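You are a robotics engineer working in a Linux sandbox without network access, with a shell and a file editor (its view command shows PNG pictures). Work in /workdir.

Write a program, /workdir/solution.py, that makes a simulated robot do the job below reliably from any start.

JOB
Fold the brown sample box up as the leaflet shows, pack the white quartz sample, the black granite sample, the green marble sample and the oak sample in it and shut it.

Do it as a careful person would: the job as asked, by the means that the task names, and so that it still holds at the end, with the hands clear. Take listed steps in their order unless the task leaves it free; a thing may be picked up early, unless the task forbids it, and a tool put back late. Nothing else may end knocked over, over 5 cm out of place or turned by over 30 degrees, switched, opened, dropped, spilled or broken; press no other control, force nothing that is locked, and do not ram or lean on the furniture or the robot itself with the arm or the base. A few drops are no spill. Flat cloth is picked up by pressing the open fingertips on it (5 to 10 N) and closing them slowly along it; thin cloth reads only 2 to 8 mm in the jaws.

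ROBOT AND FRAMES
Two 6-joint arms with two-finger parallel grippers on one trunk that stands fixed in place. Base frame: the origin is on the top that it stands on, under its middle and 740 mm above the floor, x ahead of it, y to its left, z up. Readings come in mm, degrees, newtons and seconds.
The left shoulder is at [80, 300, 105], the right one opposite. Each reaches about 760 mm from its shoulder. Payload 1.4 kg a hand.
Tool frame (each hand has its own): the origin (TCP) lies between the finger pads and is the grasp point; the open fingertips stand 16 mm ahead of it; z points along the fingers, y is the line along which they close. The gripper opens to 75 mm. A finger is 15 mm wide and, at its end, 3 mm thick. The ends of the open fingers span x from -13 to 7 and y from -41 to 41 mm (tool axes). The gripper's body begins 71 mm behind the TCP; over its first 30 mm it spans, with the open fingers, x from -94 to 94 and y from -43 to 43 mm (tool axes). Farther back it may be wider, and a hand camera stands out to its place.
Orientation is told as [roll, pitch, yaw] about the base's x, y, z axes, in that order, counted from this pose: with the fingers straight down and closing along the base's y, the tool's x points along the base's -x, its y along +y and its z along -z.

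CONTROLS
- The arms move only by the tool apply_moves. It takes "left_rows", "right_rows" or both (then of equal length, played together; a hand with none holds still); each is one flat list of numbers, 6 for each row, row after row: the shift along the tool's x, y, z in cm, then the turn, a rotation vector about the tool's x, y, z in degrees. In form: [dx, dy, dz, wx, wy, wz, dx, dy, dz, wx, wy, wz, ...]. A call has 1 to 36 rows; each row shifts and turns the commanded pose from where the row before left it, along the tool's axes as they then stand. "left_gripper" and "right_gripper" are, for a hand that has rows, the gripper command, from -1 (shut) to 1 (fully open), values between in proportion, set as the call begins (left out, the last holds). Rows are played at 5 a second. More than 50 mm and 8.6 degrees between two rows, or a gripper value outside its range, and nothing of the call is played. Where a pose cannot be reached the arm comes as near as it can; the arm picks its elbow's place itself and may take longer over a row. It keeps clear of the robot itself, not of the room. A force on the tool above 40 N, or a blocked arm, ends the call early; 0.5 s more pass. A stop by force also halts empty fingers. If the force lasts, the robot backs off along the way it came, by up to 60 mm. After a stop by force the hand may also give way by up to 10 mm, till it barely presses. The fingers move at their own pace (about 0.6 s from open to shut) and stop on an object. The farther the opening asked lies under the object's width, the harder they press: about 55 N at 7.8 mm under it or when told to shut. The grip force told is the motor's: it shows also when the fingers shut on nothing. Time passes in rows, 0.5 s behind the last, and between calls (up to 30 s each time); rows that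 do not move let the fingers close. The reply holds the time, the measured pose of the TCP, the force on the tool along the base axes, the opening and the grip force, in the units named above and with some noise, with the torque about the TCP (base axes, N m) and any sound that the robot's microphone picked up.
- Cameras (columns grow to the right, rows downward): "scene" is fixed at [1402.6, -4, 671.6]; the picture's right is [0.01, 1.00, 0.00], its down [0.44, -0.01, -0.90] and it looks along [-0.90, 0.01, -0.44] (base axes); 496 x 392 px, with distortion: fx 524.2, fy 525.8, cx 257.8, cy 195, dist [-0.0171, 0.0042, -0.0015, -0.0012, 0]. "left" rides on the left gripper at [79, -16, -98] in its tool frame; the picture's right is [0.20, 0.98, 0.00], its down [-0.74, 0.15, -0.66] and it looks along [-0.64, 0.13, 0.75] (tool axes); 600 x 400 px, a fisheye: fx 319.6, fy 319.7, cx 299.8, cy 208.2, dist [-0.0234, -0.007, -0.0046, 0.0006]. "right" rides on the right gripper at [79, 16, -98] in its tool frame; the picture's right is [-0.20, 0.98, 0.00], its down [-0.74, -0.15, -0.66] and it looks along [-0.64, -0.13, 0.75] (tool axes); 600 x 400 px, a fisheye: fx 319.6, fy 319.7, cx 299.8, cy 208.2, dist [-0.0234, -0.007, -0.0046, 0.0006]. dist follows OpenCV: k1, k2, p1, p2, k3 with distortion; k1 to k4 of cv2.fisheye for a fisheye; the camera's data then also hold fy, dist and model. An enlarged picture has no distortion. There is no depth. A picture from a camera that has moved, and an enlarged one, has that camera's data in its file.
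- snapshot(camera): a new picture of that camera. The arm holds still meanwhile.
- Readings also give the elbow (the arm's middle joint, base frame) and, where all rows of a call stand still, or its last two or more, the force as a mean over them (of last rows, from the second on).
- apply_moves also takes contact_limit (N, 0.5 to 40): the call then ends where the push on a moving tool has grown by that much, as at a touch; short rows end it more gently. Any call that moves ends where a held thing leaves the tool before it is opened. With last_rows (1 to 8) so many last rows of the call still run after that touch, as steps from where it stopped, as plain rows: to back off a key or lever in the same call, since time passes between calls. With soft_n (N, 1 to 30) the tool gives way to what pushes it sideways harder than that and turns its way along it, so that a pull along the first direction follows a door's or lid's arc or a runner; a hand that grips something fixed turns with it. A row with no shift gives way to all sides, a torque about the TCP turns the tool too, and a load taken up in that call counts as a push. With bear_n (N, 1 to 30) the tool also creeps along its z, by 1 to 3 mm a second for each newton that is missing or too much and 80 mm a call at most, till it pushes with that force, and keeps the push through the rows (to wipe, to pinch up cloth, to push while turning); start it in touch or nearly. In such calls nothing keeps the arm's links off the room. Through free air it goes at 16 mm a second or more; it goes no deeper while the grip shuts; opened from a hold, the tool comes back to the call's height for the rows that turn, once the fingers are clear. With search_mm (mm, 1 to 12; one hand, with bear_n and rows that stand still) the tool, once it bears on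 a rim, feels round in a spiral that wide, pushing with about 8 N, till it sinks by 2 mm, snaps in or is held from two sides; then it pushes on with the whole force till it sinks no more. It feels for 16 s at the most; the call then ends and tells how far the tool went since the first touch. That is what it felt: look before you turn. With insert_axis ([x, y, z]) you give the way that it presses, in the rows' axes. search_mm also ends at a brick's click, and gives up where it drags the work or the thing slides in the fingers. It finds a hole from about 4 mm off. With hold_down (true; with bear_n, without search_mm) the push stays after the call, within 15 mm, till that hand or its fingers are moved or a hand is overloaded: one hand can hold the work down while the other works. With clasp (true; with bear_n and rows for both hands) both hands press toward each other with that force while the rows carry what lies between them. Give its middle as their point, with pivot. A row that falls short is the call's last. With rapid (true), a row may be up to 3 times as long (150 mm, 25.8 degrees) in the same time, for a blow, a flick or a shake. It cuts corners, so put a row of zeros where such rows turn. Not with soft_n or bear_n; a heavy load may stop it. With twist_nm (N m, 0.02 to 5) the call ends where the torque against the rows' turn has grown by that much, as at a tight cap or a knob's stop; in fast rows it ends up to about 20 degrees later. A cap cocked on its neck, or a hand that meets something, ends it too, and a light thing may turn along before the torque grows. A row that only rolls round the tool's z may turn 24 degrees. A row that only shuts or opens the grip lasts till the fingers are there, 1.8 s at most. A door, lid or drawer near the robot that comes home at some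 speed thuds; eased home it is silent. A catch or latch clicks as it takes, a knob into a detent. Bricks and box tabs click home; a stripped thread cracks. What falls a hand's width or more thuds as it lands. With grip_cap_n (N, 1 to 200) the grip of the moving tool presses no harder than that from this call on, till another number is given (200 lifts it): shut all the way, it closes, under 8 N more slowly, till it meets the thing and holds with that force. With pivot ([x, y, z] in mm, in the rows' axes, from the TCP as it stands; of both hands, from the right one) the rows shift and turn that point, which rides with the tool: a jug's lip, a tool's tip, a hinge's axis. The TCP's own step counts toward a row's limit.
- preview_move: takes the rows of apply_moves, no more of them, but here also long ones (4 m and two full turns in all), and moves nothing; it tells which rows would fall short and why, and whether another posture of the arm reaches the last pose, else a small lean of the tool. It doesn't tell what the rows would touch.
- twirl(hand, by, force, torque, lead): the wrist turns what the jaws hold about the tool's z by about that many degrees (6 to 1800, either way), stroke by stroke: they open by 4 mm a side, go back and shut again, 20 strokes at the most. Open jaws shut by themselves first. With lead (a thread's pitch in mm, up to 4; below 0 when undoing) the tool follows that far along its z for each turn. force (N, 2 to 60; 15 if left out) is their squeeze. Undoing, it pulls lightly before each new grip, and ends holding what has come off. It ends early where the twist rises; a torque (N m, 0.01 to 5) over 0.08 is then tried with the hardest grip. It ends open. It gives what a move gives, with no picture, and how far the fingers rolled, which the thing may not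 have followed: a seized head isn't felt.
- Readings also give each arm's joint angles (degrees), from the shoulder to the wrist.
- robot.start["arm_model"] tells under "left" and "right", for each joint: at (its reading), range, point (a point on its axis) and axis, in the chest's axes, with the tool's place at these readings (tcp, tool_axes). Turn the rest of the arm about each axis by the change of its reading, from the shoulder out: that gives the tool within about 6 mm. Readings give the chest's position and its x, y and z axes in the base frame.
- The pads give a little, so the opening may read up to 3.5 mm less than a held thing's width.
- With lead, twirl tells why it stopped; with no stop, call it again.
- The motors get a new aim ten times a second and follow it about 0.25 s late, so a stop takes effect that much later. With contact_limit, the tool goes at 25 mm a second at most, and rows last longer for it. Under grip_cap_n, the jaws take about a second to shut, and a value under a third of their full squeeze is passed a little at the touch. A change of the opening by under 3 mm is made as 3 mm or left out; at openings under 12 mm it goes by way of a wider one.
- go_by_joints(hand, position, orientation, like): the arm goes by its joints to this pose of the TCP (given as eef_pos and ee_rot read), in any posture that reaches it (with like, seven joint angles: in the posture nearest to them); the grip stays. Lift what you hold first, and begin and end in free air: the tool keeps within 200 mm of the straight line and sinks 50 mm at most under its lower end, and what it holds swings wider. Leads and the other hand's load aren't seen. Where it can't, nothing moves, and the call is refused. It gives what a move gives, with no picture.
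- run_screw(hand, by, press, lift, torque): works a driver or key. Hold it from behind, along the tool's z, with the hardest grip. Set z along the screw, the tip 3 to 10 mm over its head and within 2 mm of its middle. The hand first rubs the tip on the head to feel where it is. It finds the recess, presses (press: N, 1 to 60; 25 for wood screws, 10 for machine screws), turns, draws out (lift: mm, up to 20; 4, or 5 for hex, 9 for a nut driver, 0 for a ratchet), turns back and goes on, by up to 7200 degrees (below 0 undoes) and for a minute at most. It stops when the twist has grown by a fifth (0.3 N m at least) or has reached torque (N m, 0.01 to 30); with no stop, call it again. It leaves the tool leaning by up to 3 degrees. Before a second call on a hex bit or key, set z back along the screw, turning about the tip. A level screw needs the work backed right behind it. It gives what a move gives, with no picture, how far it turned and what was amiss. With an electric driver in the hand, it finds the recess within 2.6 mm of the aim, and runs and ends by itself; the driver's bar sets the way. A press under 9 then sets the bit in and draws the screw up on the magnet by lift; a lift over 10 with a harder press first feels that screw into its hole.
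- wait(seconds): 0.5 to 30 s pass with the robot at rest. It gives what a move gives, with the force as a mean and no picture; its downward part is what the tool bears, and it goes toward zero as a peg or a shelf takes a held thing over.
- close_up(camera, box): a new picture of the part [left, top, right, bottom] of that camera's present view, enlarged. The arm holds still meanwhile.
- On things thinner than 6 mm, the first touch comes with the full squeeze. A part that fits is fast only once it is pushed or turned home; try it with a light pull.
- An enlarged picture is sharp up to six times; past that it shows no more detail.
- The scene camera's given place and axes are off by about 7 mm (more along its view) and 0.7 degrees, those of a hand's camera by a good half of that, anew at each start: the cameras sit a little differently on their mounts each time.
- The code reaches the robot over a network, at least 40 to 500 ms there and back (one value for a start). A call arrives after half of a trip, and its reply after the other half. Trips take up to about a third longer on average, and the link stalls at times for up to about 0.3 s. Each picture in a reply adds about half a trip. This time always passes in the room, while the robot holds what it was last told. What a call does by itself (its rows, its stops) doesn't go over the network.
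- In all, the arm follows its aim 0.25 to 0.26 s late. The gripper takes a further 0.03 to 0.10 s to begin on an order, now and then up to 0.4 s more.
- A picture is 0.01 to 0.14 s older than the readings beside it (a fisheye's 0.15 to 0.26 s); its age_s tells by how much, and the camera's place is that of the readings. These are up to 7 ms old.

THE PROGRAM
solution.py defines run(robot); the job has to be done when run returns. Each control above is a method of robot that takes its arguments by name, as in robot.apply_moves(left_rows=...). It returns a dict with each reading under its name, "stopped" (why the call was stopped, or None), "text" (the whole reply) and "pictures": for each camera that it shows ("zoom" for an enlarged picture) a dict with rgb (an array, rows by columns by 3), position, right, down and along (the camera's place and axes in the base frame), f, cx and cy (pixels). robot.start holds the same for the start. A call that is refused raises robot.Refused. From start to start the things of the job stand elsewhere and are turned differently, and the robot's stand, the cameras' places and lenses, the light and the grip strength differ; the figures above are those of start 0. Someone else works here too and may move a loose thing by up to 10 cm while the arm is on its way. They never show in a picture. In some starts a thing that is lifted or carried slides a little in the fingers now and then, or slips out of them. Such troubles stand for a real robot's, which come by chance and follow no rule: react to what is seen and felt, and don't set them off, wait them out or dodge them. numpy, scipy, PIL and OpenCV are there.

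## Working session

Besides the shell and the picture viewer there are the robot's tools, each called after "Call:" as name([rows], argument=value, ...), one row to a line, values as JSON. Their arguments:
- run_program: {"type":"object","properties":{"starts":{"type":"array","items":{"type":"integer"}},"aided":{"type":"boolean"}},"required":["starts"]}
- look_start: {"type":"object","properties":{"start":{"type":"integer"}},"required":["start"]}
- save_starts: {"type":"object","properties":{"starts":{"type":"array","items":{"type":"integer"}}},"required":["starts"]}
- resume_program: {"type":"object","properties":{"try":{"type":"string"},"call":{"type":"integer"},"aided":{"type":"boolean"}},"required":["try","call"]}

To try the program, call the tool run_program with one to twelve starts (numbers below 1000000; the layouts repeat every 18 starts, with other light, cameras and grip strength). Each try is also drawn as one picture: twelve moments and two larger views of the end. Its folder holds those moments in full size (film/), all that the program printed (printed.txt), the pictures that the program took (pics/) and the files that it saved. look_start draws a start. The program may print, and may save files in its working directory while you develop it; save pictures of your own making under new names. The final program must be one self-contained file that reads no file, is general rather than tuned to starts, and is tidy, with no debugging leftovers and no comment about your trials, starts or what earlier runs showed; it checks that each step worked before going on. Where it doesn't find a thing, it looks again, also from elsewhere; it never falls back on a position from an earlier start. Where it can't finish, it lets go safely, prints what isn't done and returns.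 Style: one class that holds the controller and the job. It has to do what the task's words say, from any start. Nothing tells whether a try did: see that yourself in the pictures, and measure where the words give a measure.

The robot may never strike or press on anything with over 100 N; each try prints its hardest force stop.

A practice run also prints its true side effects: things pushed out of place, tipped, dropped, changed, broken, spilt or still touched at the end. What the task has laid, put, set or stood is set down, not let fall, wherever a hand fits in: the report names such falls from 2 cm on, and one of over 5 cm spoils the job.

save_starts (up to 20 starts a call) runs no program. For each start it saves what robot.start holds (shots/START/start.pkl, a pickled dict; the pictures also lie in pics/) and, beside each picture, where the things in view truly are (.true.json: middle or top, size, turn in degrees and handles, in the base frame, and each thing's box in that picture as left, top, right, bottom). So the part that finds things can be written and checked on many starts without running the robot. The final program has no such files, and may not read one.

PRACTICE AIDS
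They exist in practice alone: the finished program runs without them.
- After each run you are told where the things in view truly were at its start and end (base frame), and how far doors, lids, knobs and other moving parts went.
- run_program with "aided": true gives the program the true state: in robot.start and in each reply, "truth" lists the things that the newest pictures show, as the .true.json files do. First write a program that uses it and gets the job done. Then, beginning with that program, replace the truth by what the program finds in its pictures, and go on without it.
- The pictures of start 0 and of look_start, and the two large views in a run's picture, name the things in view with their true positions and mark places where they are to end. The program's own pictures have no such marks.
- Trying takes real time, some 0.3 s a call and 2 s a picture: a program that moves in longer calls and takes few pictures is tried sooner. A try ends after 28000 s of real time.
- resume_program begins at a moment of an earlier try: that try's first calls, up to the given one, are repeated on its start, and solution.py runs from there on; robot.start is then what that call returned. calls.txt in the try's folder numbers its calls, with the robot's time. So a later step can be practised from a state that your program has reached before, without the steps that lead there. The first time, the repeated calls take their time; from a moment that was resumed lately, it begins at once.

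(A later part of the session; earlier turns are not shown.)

```bash
cd /workdir; cat dev/y.py dev/fake.py dev/e25.py; cat dev/res.sh dev/mk.sh dev/mock.py
```

```text
STATE=None
import pickle
np.set_printoptions(precision=1,suppress=True,linewidth=200)
class Y(BoxPacker):
    hide=()
    def __init__(s,robot):
        BoxPacker.__init__(s,robot); s.things={}; s.ncall=0; s.rehearsal=None; s.holding=None; s.obstacles=np.zeros((0,4))
        s.offset={'left':np.array([-1.1,0.9,-0.9,0.3,2.5,0.2]),'right':np.array([-1.6,1.4,-1.0,1.9,0.3,-2.6])}
        if STATE:
            st=pickle.loads(bytes.fromhex(STATE)); s.__dict__.update(st); s.aim={h:Aim(a[0],a[1],s.jaws(h)) if len(a)==4 else Aim(*a) for h,a in s.aim.items()}
        s.truth(robot.start); s.look()
    def truth(s,r):
        t=r.get('truth')
        if t:
            for x in (t['things'] if isinstance(t, dict) else t): s.things[x['name'].replace('brown sample box', '').strip() or 'box'] = x
    def call(s,control,**k):
        r=BoxPacker.call(s,control,**k); s.ncall+=1; s.truth(r)
        if r.get('stopped'): print('STOPPED',r['stopped'])
        if 'short by' in r['text']: print([l for l in r['text'].split('\n') if 'short' in l])
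        return r
    def look(s):
        b=s.things['box']; s.place=np.array([*b['centre'][:2],b['yaw']],float); s.angles={k:s.things.get(k,{'now':0})['now'] for k in CREASES}
    def mark(s,tag):
        if s.rehearsal is not None: return
        print('MARK',tag,s.ncall)
        open(f'state_{s.ncall}.txt','w').write(pickle.dumps({'aim':{h:tuple(a) for h,a in s.aim.items()},**{k:getattr(s,k) for k in ('sent','things','scene','ncall')}}).hex())
    def zoom(s,P=(0,60,50),half=200):
        if s.rehearsal is not None: return
        B,b=frame_of(s.place); c=s.scene; d=b+B@P-c['position']; z=d@c['along']; u=c['cx']+c['f']*(d@c['right'])/z; v=c['cy']+c['f']*(d@c['down'])/z; k=half*c['f']/z
        return s.call('close_up',camera='scene',box=[float(max(0,u-k)),float(max(0,v-k*.79)),float(min(496,u+k)),float(min(392,v+k*.79))])
    def rep(s,tag,*hands):
        if s.rehearsal is not None: return
        b=s.things['box']; B,o=frame_of(s.place)
        ab=lambda k:''.join(w[0] for w in k.split()).upper() if k not in('lid','lid flap') else k[-4:].strip()
        f=lambda v:','.join(f'{x:.0f}' for x in v)
        print(f"{tag:7s}",*[f"{h[0]} {f((s.pose(h)[0]-o)@B)} e{f((s.pose(h)[0]-s.aim[h].tip)@B)} F{f(s.felt(h)@B)} op{s.jaws(h):.0f} |" for h in hands or [s.worker]],' '.join(f"{ab(k)}={v['now']:.0f}" for k,v in s.things.items() if 'now' in v and abs(v['now'])>1.5 and ab(k) not in s.hide),'|',*[int(v) for v in b['centre']],int(b['yaw']),b['tilt'],s.heard); s.heard=''
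    def presses(s,points,force=12,leans=(0,25,40)):
        H=stacked([Aim(np.array([*p,2.]),tool(hd,ln,to),0.,-force*UP) for p in points for hd in range(0,360,45) for ln in leans for to in range(0,360,45 if ln else 360)])
        return s.clear(H)
    def clear(s,H,first=None):
        local=BULK[FIRST_WRIST+4:,1:4]; m=H.tip[:,None]+local@np.swapaxes(H.axes,1,2)
        ok=gap_to_box(m,RADII[FIRST_WRIST+4:],s.angles,[k for k in PANELS if k!='floor' and (s.angles[k]>15 or k in('lid',))])>4
        return Aim(*(f[ok] for f in H))
    def choose(s,script,styles,holds,hands=HANDS,place=None):
        out=[]
        for st in styles:
            aims=s.rehearse(script,st)
            for h in hands: out.append((*s.room_for(s.place if place is None else place,h,aims,holds),h,st,aims))
        return max(out,key=lambda o:o[0])
    def do(s,script,styles,holds=None,hands=HANDS,rest=True):
        room,hold,h,st,aims=s.choose(script,styles,holds,hands); print('DO',script.__name__,h,st,'room %.0f'%room); s.worker=h; g=OTHER[h]
        if room<0: raise SystemExit
        if hold is not None:
            s.rest(h); a=s.in_room(hold); s.travel(g,raised(a,70)); s.move({g:[raised(a,8)]}); s.move({g:[raised(a,-5)]},mm=5)
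            s.holding=a._replace(tip=s.pose(g)[0]); s.move({g:[s.holding]})
        s.travel(h,s.in_room(Aim(*(f[0] for f in aims)))); script(**st)
        if rest: s.rest(h)
        if hold is not None:
            a=s.holding; s.holding=None; s.move({g:[raised(a,0),raised(a,70)]})
            if rest: s.rest(g)
        s.look()
    def fold_ear(s,sx,sy,flip,first=-30,shut=24,wait=0):
        crease=np.array([sx*HALF,sy*EAR_CREASE,30.]); out,on=sx*EX,sy*EY; axes=tool(90*flip)
        lead=24 if axes[:,0]@on>0 else 6; finger=-np.sign(axes[:,1]@out)
        A=lambda x,y,jaws,push=ZERO:by_finger(crease+out*x+on*(y+lead),axes,jaws,finger,push)
        def arc(th): c,n=cos_sin(th); return A(12-40*n,36*c+1.5,55,-1.5*(out*c+on*n)*np.clip(th/30,0,1))
        s.work(raised(arc(first),50)); s.work(*[arc(t) for t in range(first,136,15)],mm=10); s.rep('sweep')
        s.work(A(-22,-38,24),mm=10,still=2); s.rep('pinch')
        if shut<24: s.work(A(-5,-40,8)._replace(jaws=shut),mm=10,still=3); s.rep('pinch')
        if wait: s.pause(wait)
        s.work(A(-26,-25,45),raised(A(-26,-25,45),50),mm=12); s.rep('off')
    def wall_grip(s,way,lean,jaws=0.,tilt=0.,lift=0.,X=15):
        T=turn_by(-tilt*EX); hinge=np.array([0,HALF,0.])
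        return Aim(hinge+T@(np.array([X*way,-73,22])-hinge)+lift*UP,T@tool(90+90*way,lean,90-90*way),jaws)
    def raise_back(s,way,lean,most=90):
        G=lambda *a,**k:s.wall_grip(way,lean,*a,**k)
        s.work(raised(G(36),50)); s.work(G(36),mm=15); s.work(G(),still=3); s.rep('grip')
        for a,b in ((0,20),(20,45),(45,most)):
            s.work(*[G(0,t,-3) for t in np.linspace(a,b,4)[1:]],mm=15); s.rep('tilt')
        s.pause(8)
        s.work(*[G(0,t,-1) for t in np.linspace(most,0,7)[1:]],mm=15); s.rep('down')
        s.work(G(36),still=2); s.work(raised(G(36),50)); s.rep('off')
    def shift_box(s,way,lean,to):
        G=lambda *a,**k:s.wall_grip(way,lean,*a,**k)
        s.work(raised(G(36),50)); s.work(G(36),mm=15); s.work(G(),still=3)
        B,o=frame_of(s.place)
        def at(a,t): return carried(carried(a,*frame_of(s.place+t*(np.array(to)-s.place))),B.T,-o@B)
        s.work(*[at(G(lift=1),t) for t in np.linspace(0,1,7)[1:]],mm=15); s.rep('slid')
        s.work(at(G(36),1),still=2); s.work(raised(at(G(36),1),50))
    def lid_frame(s,be,la):
        c,n=cos_sin(be); o=np.array([0,HALF+WALL*c,1.5+WALL*n]); c,n=cos_sin(be+la); return o,np.array([0,c,n]),np.array([0,-n,c])
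    def fold_wing(s,sx,rise,tau=30,end=148,wait=8):
        be,la=s.angles['back wall'],s.angles['lid']; ct,st=cos_sin(tau)
        def P(be,th,jaws=0.,e=23,back=0,T=0):
            o,S,N=s.lid_frame(be,la); c,n=cos_sin(th); w=sx*EX*c+N*n
            return drawn_back(Aim(o+S*(226-LID_CREASE)+sx*EX*WING_CREASE+w*e,fingers(-S*ct-w*st,-w),jaws),back)._replace(twist=-sx*S*T)
        s.work(P(be,0,40,back=55)); s.work(P(be,0,40),mm=15); s.rep('at'); s.work(P(be,0),still=3); s.rep('grip')
        up=max(be,rise-la)
        s.work(P(up,0),mm=10)
        for a,b in ((0,90),(90,130),(130,end)):
            s.work(*[P(up,t,T=.15) for t in np.linspace(a,b,5)[1:]]); s.rep('roll')
        s.pause(wait); s.rep('held'); s.zoom()
        s.work(*[P(up,t) for t in np.linspace(end,92,4)[1:]],P(be,92)); s.work(P(be,92,24),still=2); s.rep('open')
        s.work(P(be,92,24,back=55)); s.rep('off')
    def fold_flap(s,way,tau,low=15,end=120,wait=8):
        be,la=s.angles['back wall'],s.angles['lid']; ct,st=cos_sin(tau)
        def P(be,ph,jaws=0.,back=0,T=0):
            o,S,N=s.lid_frame(be,la); c,n=cos_sin(ph); f=S*c+N*n
            return drawn_back(Aim(o+S*(FLAP_CREASE-LID_CREASE)+f*14-way*EX*5,fingers(-f*ct-way*EX*st,-way*EX),jaws),back)._replace(twist=EX*T)
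        s.work(P(be,0,40,back=55)); s.work(P(be,0,40),mm=15); s.rep('at'); s.work(P(be,0),still=3); s.rep('grip')
        for a,b in ((0,60),(60,95),(95,end)):
            s.work(*[P(be+(low-la-be)*t/end,t,T=.15) for t in np.linspace(a,b,5)[1:]]); s.rep('roll')
        s.pause(wait); s.rep('held'); s.zoom()
        s.work(P(low-la+5,85),P(20-la,65)); s.work(P(20-la,60,44),still=2); s.rep('open')
        s.work(P(be-10,45,44,back=10),P(be,30,44,back=45)); s.rep('off')
    def pinch_flap(s,way,tau,shut=5,wait=4):
        be,la=s.angles['back wall'],s.angles['lid']; ct,st=cos_sin(tau); o,S,N=s.lid_frame(be,la)
        def P(d,jaws,mid,push=0): return Aim(o+S*(FLAP_CREASE-LID_CREASE+d)+N*mid,fingers(-S*ct-way*EX*st,-way*EX),jaws,-S*push)
        s.work(P(45,44,8)); s.work(P(10,44,8,1),P(-8,40,10,3)._replace(jaws=44),mm=10); s.rep('push')
        s.work(P(-30,34,13,3),mm=10); s.rep('push'); s.work(P(-32,8,3)._replace(jaws=shut),still=3,mm=8); s.rep('pinch')
        s.pause(wait); s.rep('held'); s.zoom()
        s.work(P(-32,50,18),still=1); s.work(P(45,50,18),mm=15); s.rep('off')
    def push_flap(s,head,lean,wait=5):
        be=s.angles['back wall']; R=tool(head,lean,90)
        def P(be,d,n,push=ZERO): o,S,N=s.lid_frame(be,0); return Aim(o+S*(FLAP_CREASE-LID_CREASE+d)+N*n,R,0.,push)
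        s.work(raised(P(be,42,22),45)); s.work(P(be,42,20)); s.work(P(be,15,21),P(be*.9,-5,25,-2*EY),mm=8); s.rep('push')
        s.work(P(be*.4,-14,24,-3*EY-UP),P(0,-20,19,-3*EY-2*UP),mm=10); s.rep('push')
        s.work(P(0,-25,8,-EY-5*UP),mm=6); s.rep('push'); s.pause(wait); s.rep('held'); s.zoom()
        s.work(P(0,-15,30),P(be*.6,10,40),raised(P(be,20,40),30),mm=12); s.rep('off')
    def pack(s,name,slot):
        t=s.things[name]; B,o=frame_of(s.place); out=[]
        for h,a,b,lean in product(HANDS,range(4),range(4),(0,12,24)):
            G=lambda p,hd,z,j:Aim(np.array([*p[:2],z]),tool(hd,lean,hd+180),j)
            pick=G(t['centre'],t['yaw']+90*a,9,64); put=G(slot,90*b,8,54)
            aims=stacked([pick,raised(pick,75),s.in_room(raised(put,75)),s.in_room(put)]); r,m,_=bulk(h,aims)
            g=gap_to_box((m-o)@B,RADII,s.angles,CREASES).min()
            out.append((min(3*r.min(),s.gap_to_things(m).min(),3*g,40)-lean/6,h,pick,put,a,b,lean,g))
        room,h,pick,put,*st=max(out,key=lambda o:o[0]); print('PACK',name,h,room,st); s.worker=h; s.rest(OTHER[h])
        s.travel(h,raised(pick,60)); s.move({h:[pick]},mm=15); s.move({h:[pick._replace(jaws=0)]},still=3); s.move({h:[raised(pick,75)._replace(jaws=0)]}); print(s.jaws(h))
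        s.travel(h,s.in_room(raised(put,75))._replace(jaws=0)); s.work(raised(put,8)._replace(jaws=0),mm=20); s.work(raised(put,-1.5)._replace(jaws=0),mm=5); s.rep('put')
        s.work(put,still=2); s.work(raised(put,75)); print((np.array(s.things[name]['centre'])-o)@B,s.things[name]['yaw']-s.place[2])
    def close(s,head,lean=45,d=122):
        be=s.angles['back wall']
        def P(be,la,n=-2,push=ZERO,d=d,ln=None):
            o,S,N=s.lid_frame(be,la); ln=np.interp(be+la,[100,170],[lean,10]) if ln is None else ln
            return Aim(np.maximum(o+S*d+N*n,[-999,-999,3]),tool(head,ln,90),0.,push)
        s.work(P(be,0,25,d=190)); s.work(P(be,0,-22,d=170),P(be,0,-14,d=140)); s.rep('under')
        s.work(P(max(be,15),0,-12,d=134),P(max(be,28),0,-12,d=128),P(45,0,-6),P(60,0),P(75,0),P(90,0),mm=20); s.rep('up')
        for a,b in ((0,30),(30,50),(50,65),(65,75),(75,83),(83,90)):
            s.work(*[P(90,t,push=-EY*t/90*(1+0)) for t in np.linspace(a,b,3)[1:]],mm=12); s.rep('shut')
            if s.rehearsal is None and s.felt(s.worker)[2]<-9: s.zoom((0,0,50),130); raise SystemExit
            if b in(65,75): s.zoom((0,0,50),130)
        for f in (5,12): s.work(P(90,90,push=-f*UP-2*EY)); s.rep('press')
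        s.zoom((0,0,50),130); s.mark('pressed')
        s.work(P(90,90),raised(P(90,90,ln=20),30),raised(P(90,90,d=100,ln=35),80),mm=10); s.rep('off'); s.pause(3); s.zoom((0,0,50),150); s.rep('later')
    def push_wing(s,sx,head,lean,wait=1):
        be=s.angles['back wall']; R=tool(head,lean,90)
        def P(be,d,n,push=ZERO): o,S,N=s.lid_frame(be,0); return Aim(o+S*(205-LID_CREASE)+sx*EX*(WING_CREASE+d)+N*n,R,0.,push)
        s.work(raised(P(be,25,24),45)); s.work(P(be,25,26)); s.work(P(be,-5,27,-2*sx*EX),P(0,-20,22,-2*sx*EX-2*UP),mm=8); s.rep('push')
        s.work(P(0,-26,10,-5*UP),mm=6); s.rep('push'); s.pause(wait)
        s.work(P(0,-15,30),P(be,10,50),raised(P(be,10,50),30),mm=12); s.rep('off')
WALL_STYLES=[dict(way=w,lean=l) for w in (1,-1) for l in (0,20,35,50)]
MOCK=False
def fake(d,place=None,**a):
    if not MOCK: return
    if place: d.things['box'].update(centre=[*place[:2],2],yaw=place[2])
    for k,v in a.items(): d.things[k.replace('_',' ')]={'now':v}
    d.look()
def run(robot):
    d=Y(robot); d.hide=('LFE','RFE','IW','WT','FW','LBE','RBE')
    d.do(d.close,[dict(head=h,lean=l) for h in (0,180) for l in (42,50)],rest=False)
#!/bin/bash
cd /workdir/dev; run=$(ls -d ../runs/$1* | tail -1); n=$2; shift; shift
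cat ../src/[a-x]_*.py "$@" > ../solution.py; echo "STATE='$(cat $run/state_$n.txt)'" >> ../solution.py; python3 -m py_compile ../solution.py; basename $run
#!/bin/bash
cd /workdir/dev; cat ../src/[a-x]_*.py "$@" > ../solution.py; python3 -m py_compile ../solution.py
# dry run of solution.py on a perfect robot (no physics)
import sys,pickle,json,copy,numpy as np,os,io,contextlib
from scipy.spatial.transform import Rotation as Ro
D=np.diag([-1.,1,-1])
class M:
    class Refused(Exception): pass
    def __init__(s,n):
        s.start=pickle.load(open(f'/workdir/shots/{n}/start.pkl','rb')); s.r={k:v for k,v in s.start.items() if k!='pictures'}; s.r['text']=''; s.r['stopped']=None
    def out(s): return copy.deepcopy(s.r)
    def go_by_joints(s,hand,position,orientation): s.r[hand+'_eef_pos']=position; s.r[hand+'_ee_rot']=orientation; return s.out()
    def apply_moves(s,**k):
        for h in('left','right'):
            if h+'_gripper' in k: s.r[h+'_opening']=(k[h+'_gripper']+1)*37.5; assert h+'_rows' in k
            if h+'_rows' in k:
                p=np.array(s.r[h+'_eef_pos'],float); R=Ro.from_euler('xyz',s.r[h+'_ee_rot'],degrees=True).as_matrix()@D
                for w in np.reshape(k[h+'_rows'],(-1,6)):
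                    assert np.linalg.norm(w[:3])<5 and np.linalg.norm(w[3:])<8.6
                    p=p+R@w[:3]*10; R=R@Ro.from_rotvec(np.radians(w[3:])).as_matrix()
                s.r[h+'_eef_pos']=list(p); s.r[h+'_ee_rot']=list(Ro.from_matrix(R@D).as_euler('xyz',degrees=True))
        return s.out()
    def close_up(s,**k): return s.out()
    snapshot=wait=close_up
os.makedirs('/tmp/mock',exist_ok=True); os.chdir('/tmp/mock')
g={}; exec(compile(open('/workdir/solution.py').read(),'solution.py','exec'),g)
m=M(6); g['MOCK']=True
if g.get('STATE'):
    st=pickle.loads(bytes.fromhex(g['STATE']))
    for h,(p,R) in st['sent'].items(): m.go_by_joints(h,list(p-R@g['TIP']),list(Ro.from_matrix(R@D).as_euler('xyz',degrees=True)))
    m.start=m.out()
g['Y'].rep=lambda *a,**k:None
g[sys.argv[1] if len(sys.argv)>1 else 'run'](m)
```

```bash
cd /workdir; cat dev/p2.py dev/p3.py dev/p4.py dev/xp.py
```

```text
def hold(d,g,xy,lean_az=None,lean=25,head=None):
    P=d.W(*xy,2); a=d.az(g,P); la=a+180 if lean_az is None else lean_az
    return Aim(P,tool(a if head is None else d.heading(g,P,head),lean,la))
up=lambda a,z:Aim(a.tip+z*UP,a.axes)
def side(d,h,g,sx,end=112,F=15,ln=4.5,w=40,L=47.8):
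    d.boxframe(); o=d.W(sx*76.5,0,0); az=d.yaw+90-90*sx; u=toward(az); head=d.heading(h,o,az+90)
    sg=np.sign(tool(head)[:,1]@u); e=np.zeros(3)
    def A(r,z,lean,fd=0,fz=0): return by_finger(o+e+u*r+z*UP,tool(head,lean,az),sg*w/2,fd*u+fz*UP)
    G=hold(d,g,(-sx*25,0),az+180,25,az+90); P=G.tip
    def pad(): p,R=d.pose(h); b=p+R[:,1]*sg*d.op(h)/2-o; return b@u,b[2]
    def rep(t):
        d.rep(t,end=''); print(' pad %.1f %.1f op %.1f F'%(*pad(),d.op(h)),d.felt(h)@d.B,'hold',(d.pose(g)[0]-P)@d.B)
    d.swing(**{h:A(L+7,70,ln),g:up(G,70)},grip={h:w,g:0})
    E=d.land(**{h:A(L+7,0,ln),g:G}); e=E[h]*UP; P=P+E[g]
    H=lambda f=0,fz=15:Aim(P,G.axes,-fz*UP+u*f/2)
    d.move(**{g:[H(0,4),H()]})
    def arc(th,f,lean):
        c,s=cs(th); T=min(5.3,th/3.8)
        d.move(**{h:A((L-4)*c+1.5*s,min((L-2)*s,38),lean,-f*c-T*s,-f*s+T*c),g:H(f*c+T*s)},mm=4); rep(f'th{th}')
    d.move(**{h:[A(L+7,0,ln,0,-3),A(L-2,0,ln,-7,-4),A(L-4,0,ln,-F,-6)],g:[H(),H(5),H(F)]},newton=3); rep('load')
    arc(15,F,ln-5); arc(33,F,ln-11)
    d.move(**{h:[A(L-4,12,0,-3),A(L+7,12,ln)],g:H()},mm=8); rep('let')
    ln=10
    d.move(**{h:A(L+7,-3,ln)},mm=6)
    d.move(**{h:[A(L+7,0,ln,0,-2),A(L-2,0,ln,-6,-2),A(L-4,0,ln,-11,-2)],g:[H(),H(5),H(11)]},newton=3); rep('load')
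    for th,f in ((25,11),(45,8),(60,5)): arc(th,f,ln-th/6)
    w=16; d.move(**{h:d.aim[h]._replace(tip=d.aim[h].tip+12*u)},grip={h:w},mm=6); arc(75,2,0)
    z=36; r=z/np.tan(np.radians(end))+1.6-2; k=r
    for i in range(3):
        d.move(**{h:A(k,z,0,-6,-2)},mm=5); rep('over'); err=pad()[0]-r
        if err<1: break
        k-=err
    d.move(**{h:[A(6,z,0),A(6,90,0),A(40,90,0)],g:[H(),H(0,0),Aim(P+80*UP,G.axes)]},mm=15); rep('off')
def press(d,g,G,f=12):
    d.swing(**{g:up(G,80)},grip={g:0}); P=G.tip+d.land(**{g:G})[g]; d.move(**{g:[Aim(P,G.axes,-4*UP),Aim(P,G.axes,-f*UP)]})
def release(d,g): a=d.aim[g]; d.move(**{g:[up(a,0),up(a,90)]})
def ear(d,h,sx,sy,w=55,shut=24,z=30,r=36,T=1.5,th0=-30):
    d.boxframe(); o=d.W(sx*76.5,sy*73.2,z); R=tool(d.heading(h,o,d.yaw+90)); ex,ey=d.B[:,0]*sx,d.B[:,1]*sy
    lead=6+18*(R[:,0]@ey>0); sg=-np.sign(R[:,1]@ex)
    def A(x,y,w,f=np.zeros(3),dz=0): return by_finger(o+ex*x+ey*(y+lead)+dz*UP,R,sg*w/2,f)
    def arc(th): c,s=cs(th); return A(12-(r+4)*s,r*c+1.5,w,-T*(ex*c+ey*s)*np.clip(th/30,0,1))
    def rep(t):
        p=d.pose(h)[0]+R[:,1]*sg*d.op(h)/2-o; d.rep(t,end=''); print(' finger %.0f %.0f op %.0f'%(p@ex,p@ey-lead,d.op(h)),d.felt(h)@d.B)
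    d.swing(**{h:up(arc(th0),50)},grip={h:w})
    d.move(**{h:[arc(th) for th in range(th0,136,15)]},mm=10); rep('sweep')
    d.move(**{h:A(2-shut,-36,shut)},grip={h:shut},mm=10,hold=2); rep('pinch')
    d.move(**{h:[A(-26,-25,45),A(-26,-25,45,dz=50)]},grip={h:45},mm=12); rep('off')
def again(d,h,g,sx,plan):
    d.boxframe(); o=d.W(sx*76.5,0,0); az=d.yaw+90-90*sx; u=toward(az); head=d.heading(h,o,az+90)
    def A(r,z,fd=0,fz=0): return Aim(o+u*r+z*UP,tool(head,8,az),fd*u+fz*UP)
    G=hold(d,g,(-sx*35,0),az+180,25,az+90); P=G.tip
    def rep(t): d.rep(t,h)
    d.swing(**{h:A(45,80),g:up(G,80)},grip={h:0,g:0})
    P=P+d.land(**{g:G})[g]; d.move(**{g:[Aim(P,G.axes,-4*UP),Aim(P,G.axes,-12*UP)]})
    for pts,t in plan:
        d.move(**{h:[A(45,60),A(45,33)]})
        for p in pts: d.move(**{h:A(*p)},mm=10); rep('push')
        if t: d.note(d.robot.wait(seconds=t)); rep('held')
        d.move(**{h:[A(pts[-1][0],40),A(20,60),A(45,70)]}); rep('off')
    d.move(**{g:[Aim(P,G.axes),Aim(P+80*UP,G.axes)]})
def front(d,h,g,F=13,w=40):
    d.boxframe(); o=d.W(0,-76.5,0); az=d.yaw-90; u=toward(az); head=d.heading(h,o,az+90)
    sg=np.sign(tool(head)[:,1]@u); e=np.zeros(3); L=47.5; r0=51.5
    def A(r,z,lean,fd=0,fz=0,k=1): return by_finger(o+e+u*r+z*UP,tool(head,lean,az),k*sg*w/2,fd*u+fz*UP)
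    G=hold(d,g,(0,25),d.yaw+60,28,az+90); P=G.tip
    def pad(k=1): p,R=d.pose(h); b=p+R[:,1]*k*sg*d.op(h)/2-o; return b@u,b[2]
    def rep(t,k=1):
        d.rep(t,end=''); print(' pad %.1f %.1f op %.1f F'%(*pad(k),d.op(h)),d.felt(h)@d.B)
    ln=4.5
    d.swing(**{h:A(r0+L+7,70,ln),g:up(G,80)},grip={h:w,g:0})
    E=d.land(**{h:A(r0+L+7,0,ln),g:G}); e=E[h]*UP; P=P+E[g]
    H=lambda f=0,fz=15:Aim(P,G.axes,-fz*UP+u*f/2)
    d.move(**{g:[H(0,4),H()]})
    def arc(th,f,lean):
        c,s=cs(th); T=min(5.3,th/7.5)
        d.move(**{h:A(r0+(L-4)*c+1.5*s,(L-2)*s,lean,-f*c-T*s,-f*s+T*c),g:H(f*c+T*s)},mm=4); rep(f'th{th}')
    d.move(**{h:[A(r0+L+7,0,ln,0,-3),A(r0+L-2,0,ln,-7,-4)],g:[H(),H(5)]},newton=3); rep('edge')
    d.move(**{h:[A(r0+L-4,0,ln,-F,-6)],g:[H(F)]},newton=3); rep('load')
    arc(20,F,ln-6); arc(45,F,ln-14)
    d.move(**{h:[A(r0+L-4,14,0,-2),A(r0+L+7,14,ln)],g:H()},mm=8); rep('let')
    d.move(**{h:A(r0+L+7,-3,10)},mm=6)
    d.move(**{h:[A(r0+L+7,0,10,0,-2),A(r0+L-2,0,10,-5,-2)],g:[H(),H(5)]},newton=3); rep('load')
    for th,f in ((15,5),(30,4),(50,2.5),(70,1.5),(100,0)):
        c,s=cs(th); T=2.2 if th<40 else 1.5
        d.move(**{h:A(94*c,min(94*s,80),10-th/10,-f*c-T*s,-f*s+T*c),g:H(f)},mm=8); rep(f'up{th}')
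    d.move(**{h:[A(70,85,0)],g:H()},mm=15); rep('free'); d.zoom(o,130)
    d.move(**{h:[A(85,100,0)]})
    d.mark('frontup')
def roll(d,h,w=50):
    d.boxframe(); o=d.W(0,-76.5,0); az=d.yaw-90; u=toward(az); R=tool(d.heading(h,o,az+90)); sg=np.sign(R[:,1]@u); o=o+R[:,0]*12
    def A(r,z,w,fd=0,fz=0): return by_finger(o+u*r+z*UP,R,-sg*w/2,fd*u+fz*UP)
    def rep(t):
        p,Q=d.pose(h); b=p-Q[:,1]*sg*d.op(h)/2-o; d.rep(t,end=''); print(' in %.1f %.1f op %.1f F'%(b@u,b[2],d.op(h)),d.felt(h)@d.B)
    d.move(**{h:[A(-10,105,w),A(50,105,w),A(45,75,w)]},grip={h:w})
    for r,z,fd,fz in ((15,76,-1,0),(-5,74,-1,-1),(-20,64,-1,-2),(-30,52,-1,-4),(-31,42,0,-4)):
        d.move(**{h:A(r,z,w,fd,fz)},mm=6); rep('roll')
    d.zoom(o,100)
    d.move(**{h:A(-29,38,34,0,-4)},grip={h:34},mm=5); rep('back')
    d.move(**{h:A(-29,25,34,0,-4)},mm=5); rep('down')
    d.move(**{h:A(-22,18,24,0,-2)},grip={h:24},mm=5); rep('down'); d.zoom(o,100)
    d.move(**{h:A(-9,16,10)},grip={h:9},mm=5,hold=2); rep('pinch')
    d.move(**{h:A(-6,16,5)},grip={h:4},mm=5,hold=2); rep('pinch')
    d.move(**{h:[A(-18,16,30),A(-18,90,30)]},grip={h:30},mm=8); rep('off'); d.zoom(o,100)
def roll2(d,h,w=46):
    d.boxframe(); o=d.W(0,-76.5,0); az=d.yaw-90; u=toward(az); R=tool(d.heading(h,o,az+90)); sg=np.sign(R[:,1]@u); o=o+R[:,0]*12
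    def A(r,z,w,fd=0,fz=0): return by_finger(o+u*r+z*UP,R,-sg*w/2,fd*u+fz*UP)
    def rep(t):
        p,Q=d.pose(h); b=p-Q[:,1]*sg*d.op(h)/2-o; d.rep(t,end=''); print(' in %.1f %.1f op %.1f F'%(b@u,b[2],d.op(h)),d.felt(h)@d.B)
    d.move(**{h:[A(-10,105,w),A(50,105,w),A(45,78,w)]},grip={h:w})
    for r,z,fd,fz in ((12,78,-1,0),(-8,76,-1,-1),(-24,66,-1,-2),(-34,54,0,-4),(-37,44,1,-6),(-37,34,1,-7),(-37,24,1,-5)):
        d.move(**{h:A(r,z,w,fd,fz)},mm=6); rep('roll')
    d.move(**{h:A(-26,18,30,0,-2)},grip={h:30},mm=5); rep('down')
    d.move(**{h:A(-16,16,18,0,0)},grip={h:18},mm=5); rep('down'); d.mark('half')
    d.move(**{h:A(-29,4,32,0,-4)},grip={h:32},mm=5); rep('slide')
    d.move(**{h:A(-29,6,32,0,0)},mm=5); rep('slide')
    for w in (24,18,13,9,4):
        d.move(**{h:A(2-max(w,9),6,max(w,9))},grip={h:w},mm=5,hold=2); rep('pinch'); print(d.r[h+'_finger_force'])
    d.zoom(o,100)
    d.move(**{h:[A(-14,10,24),A(-14,90,24)]},grip={h:24},mm=8); rep('off'); d.zoom(o,100)
def click(d,h,g):
    d.boxframe(); o=d.W(0,-76.5,0); az=d.yaw-90; u=toward(az); R=tool(d.heading(h,o,az+90)); sg=np.sign(R[:,1]@u); o=o+R[:,0]*12
    def A(r,z,w,fd=0,fz=0): return by_finger(o+u*r+z*UP,R,-sg*w/2,fd*u+fz*UP)
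    def rep(t):
        p,Q=d.pose(h); b=p-Q[:,1]*sg*d.op(h)/2-o; d.rep(t,end=''); print(' in %.1f %.1f op %.1f F'%(b@u,b[2],d.op(h)),d.felt(h)@d.B,d.r[h+'_finger_force'])
    d.move(**{h:A(-29,4,32,0,-4)},grip={h:32},mm=5); rep('slide')
    d.move(**{h:A(-29,8,32,0,0)},mm=5); rep('slide')
    for w in (26,22,19,16,12):
        d.grip(h,w); rep('pinch'); 
    print(d.r['text'][:1500])
    d.move(**{h:A(-10,16,12)},mm=5); rep('up'); d.mark('snapped')
    d.grip(h,6); rep('grip')
    for f in (5,10,15,20,25):
        d.move(**{h:A(-8,14,9,0,-f)},mm=5); rep('push')
    d.move(**{h:A(-8,14,9)},mm=5); d.grip(h,16); rep('open'); d.grip(h,30); rep('open');
    d.move(**{h:[A(-18,14,30),A(-18,90,30)]},mm=8); rep('off'); d.zoom(o,100)
def seat(d,h):
    d.boxframe(); P=d.W(0,-72,52); R=tool(d.heading(h,P,d.yaw+90))
    d.move(**{h:[Aim(P+35*UP,R)]},grip={h:0},hold=2); d.move(**{h:[Aim(P+8*UP,R)]}); d.rep('above',h)
    d.move(**{h:[Aim(P-5*UP,R)]},mm=5); d.rep('on',h)
    for f in (6,12,20):
        d.move(**{h:Aim(P-5*UP,R,-f*UP)}); d.rep('seat',h)
    d.move(**{h:[Aim(P,R),Aim(P+40*UP,R)]}); d.rep('off',h)
def carry(d,h,to,yaw,tilt=0,lift=2):
    d.boxframe(); b0,y0=d.b.copy(),d.yaw; P=d.W(0,-73,22); hd=d.heading(h,P,y0)
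    def A(t,z):
        y=y0+t*(yaw-y0); return Aim(b0+t*(np.r_[to,0]-b0)+turn(UP,y)@[0,-73,22+z],tool(hd+y-y0,tilt,y))
    d.swing(**{h:A(0,60)},grip={h:36}); d.move(**{h:A(0,0)},mm=15); d.grip(h,3); d.rep('grip',h)
    d.move(**{h:[A(t,lift) for t in np.linspace(0,1,8)]},mm=12); d.rep('moved',h)
    d.move(**{h:A(1,0)}); d.grip(h,36); d.move(**{h:A(1,60)}); d.rep('left',h); d.boxframe()
def fold(d,h,g,xy,out,L,hxy,push,F=15,ln=4.5,w=40,T0=5.9,hlean=25,hturn=0,wait=0,flip=0):
    d.boxframe(); o=d.W(*xy,0); az=d.yaw+out; u=toward(az); head=d.heading(h,o,az+90)+flip
    sg=np.sign(tool(head)[:,1]@u); e=np.zeros(3)
    def A(r,z,lean,fd=0,fz=0): return by_finger(o+e+u*r+z*UP,tool(head,lean,az),sg*w/2,fd*u+fz*UP)
    G=hold(d,g,hxy,az+180+hturn,hlean,az+90); P=G.tip
    def pad(): p,R=d.pose(h); b=p+R[:,1]*sg*d.op(h)/2-o; return b@u,b[2]
    def rep(t):
        d.rep(t,end=''); print(' pad %.1f %.1f op %.1f F'%(*pad(),d.op(h)),d.felt(h)@d.B)
    d.swing(**{h:A(L+7,70,ln),g:up(G,70)},grip={h:w,g:0})
    E=d.land(**{h:A(L+7,0,ln),g:G}); e=E[h]*UP; P=P+E[g]
    H=lambda f=0,fz=15:Aim(P,G.axes,-fz*UP+u*f/2)
    d.move(**{g:[H(0,4),H()]})
    def arc(th,f,lean):
        c,s=cs(th); T=min(T0,th/3.4)
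        d.move(**{h:A((L-4)*c+1.5*s,min((L-2)*s,L-10),lean,-f*c-T*s,-f*s+T*c),g:H(f*c+T*s)},mm=4); rep(f'th{th}')
    d.move(**{h:[A(L+7,0,ln,0,-3),A(L-2,0,ln,-7,-4),A(L-4,0,ln,-F,-6)],g:[H(),H(5),H(F)]},newton=3); rep('load')
    arc(15,F,ln-5); arc(36,F,ln-11)
    d.move(**{h:[A(L-4,12,0,-3),A(L+7,12,ln)],g:H()},mm=8); rep('let')
    ln=10
    d.move(**{h:A(L+7,-3,ln)},mm=6)
    d.move(**{h:[A(L+7,0,ln,0,-2),A(L-2,0,ln,-6,-2),A(L-4,0,ln,-11,-2)],g:[H(),H(5),H(11)]},newton=3); rep('load')
    for th,f in ((25,11),(45,8),(60,5),(85,2)): arc(th,f,ln-th/8)
    d.move(**{h:[A(25,L-10,0),A(25,L+15,0)],g:H()},mm=15); rep('free'); w=0
    d.move(**{h:[A(L+3,L+15,0)]},grip={h:0},hold=2); d.move(**{h:[A(L+3,18,0)]})
    for p in push: d.move(**{h:A(*p)},mm=8); rep('push')
    if wait: d.note(d.robot.wait(seconds=wait)); rep('held')
    d.move(**{h:[A(push[-1][0],25,0),A(0,50,0),A(30,90,0)],g:[H(),H(0,0),Aim(P+80*UP,G.axes)]},mm=15); rep('off')
OVER=[(5,27,0,-3,0),(-18,24,0,-3,-2),(-27,14,0,-1,-4),(-29,8,0,0,-4)]
STATE=None
class X(Arm):
    """exploration: known calibration, box pose from truth"""
    hide=()
    def __init__(s,robot):
        Arm.__init__(s,robot)
        s.offset={'left':np.array([-1.1,0.9,-0.9,0.3,2.5,0.2]),'right':np.array([-1.6,1.4,-1.0,1.9,0.3,-2.6])}
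        if STATE:
            st=pickle.loads(bytes.fromhex(STATE)); s.__dict__.update(st); s.note(robot.start); s.ncall-=1
        else:
            s.scene={k:v for k,v in robot.start['pictures']['scene'].items() if k!='rgb'}; s.sync()
        s.boxframe()
    def boxframe(s):
        b=s.things['box']; s.B=turn(UP,b['yaw']); s.b=np.array(b['centre'][:2]+[0.]); s.yaw=b['yaw']
    def W(s,x,y,z): return s.b+s.B@[x,y,z]
    def mark(s,tag):
        print('MARK',tag,s.ncall)
        open(f'state_{s.ncall}.txt','w').write(pickle.dumps({'aim':{h:tuple(a) for h,a in s.aim.items()},**{k:getattr(s,k) for k in ('sent','things','scene','ncall')}}).hex())
    def zoom(s,P,half=130):
        c=s.scene; d=np.asarray(P)-c['position']; z=d@c['along']; u=c['cx']+c['f']*(d@c['right'])/z; v=c['cy']+c['f']*(d@c['down'])/z; k=half*c['f']/z
        return s.note(s.robot.close_up(camera='scene',box=[float(max(0,u-k)),float(max(0,v-k*.79)),float(min(496,u+k)),float(min(392,v+k*.79))]))
    def snap(s,h): return s.note(s.robot.snapshot(camera=h))
    def rep(s,tag,*hands,end='\n'):
        b=s.things['box']
        ab=lambda k:''.join(w[0] for w in k.split()).upper() if k not in('lid','lid flap') else k[-4:].strip()
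        snd=[l for l in s.r['text'].split('\n') if 'click' in l or 'thud' in l or 'sound' in l]
        f=lambda v:','.join(f'{x:.1f}' for x in v)
        print(f"{tag:7s}{s.r['time_s']:.0f}s",*[f"{h[0]} {f((s.pose(h)[0]-s.b)@s.B)} e{f((s.pose(h)[0]-s.aim[h].tip)@s.B)} F{f(s.felt(h)@s.B)} op{s.op(h):.0f} |" for h in hands],' '.join(f"{ab(k)}={v['now']:.0f}" for k,v in s.things.items() if 'now' in v and abs(v['now'])>1.5 and ab(k) not in s.hide),'|',*[int(v) for v in b['centre']],int(b['yaw']),b['tilt'],*snd,end=end)
    def hinge(s,xy,out,head):
        """frame of a crease: point xy and outward azimuth out in box axes; the hand heads along out+head"""
        o=s.W(*xy,0); az=s.yaw+out; u=toward(az)
        def pose(d,z,lean,fd=0,fz=0,along=0):
            return Aim(o+u*d+z*UP+toward(az+90)*along,tool(az+head,lean,az),u*fd+fz*UP)
        return pose
    def az(s,h,p): return np.degrees(np.arctan2(p[1]-SHOULDER_Y[h],p[0]-60))
    def drag(s,pts,to,yaw,f=7):
        s.boxframe(); b0,y0=s.b.copy(),s.yaw
        def at(h,t,z,fz=0):
            p=b0+t*(np.r_[to,0]-b0)+turn(UP,y0+t*(yaw-y0))@[*pts[h],z]; a=s.az(h,p)
            v=np.r_[to,0]-b0+np.radians(yaw-y0)*np.cross(UP,p-b0-t*(np.r_[to,0]-b0)); v*=0.5*(0<t<=1)/np.linalg.norm(v)
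            return Aim(p,tool(a,15,a+180),fz*(v-UP))
        s.swing(**{h:at(h,0,40) for h in pts},grip={h:0 for h in pts})
        s.move(**{h:[at(h,0,8),at(h,0,2,f)] for h in pts},mm=15)
        s.move(**{h:[at(h,t,2,f) for t in np.linspace(0,1,8)] for h in pts},mm=15); s.rep('drag',*pts)
        s.move(**{h:[at(h,1,2),at(h,1,60)] for h in pts}); s.boxframe()
    def park(s,h,**kw):
        y=SHOULDER_Y[h]; return s.swing(**{h:Aim(np.array([300,y*1.1,150.]),tool(0))},**kw)
    def heading(s,h,p,axis):
        a=s.az(h,p); return a+((axis-a+90)%180-90)
    def land(s,deep=5,**aims):
        up=lambda a,z:Aim(a.tip+z*UP,a.axes)
        s.move(**{h:up(a,8) for h,a in aims.items()})
        s.move(**{h:up(a,-deep) for h,a in aims.items()},mm=5)
        return {h:s.pose(h)[0]-a.tip for h,a in aims.items()}
_init=X.__init__
def _i(s,robot):
    _init(s,robot); s.aim={h:Aim(*a) for h,a in s.aim.items()}
X.__init__=_i
cs=lambda a:(np.cos(np.radians(a)),np.sin(np.radians(a)))
```

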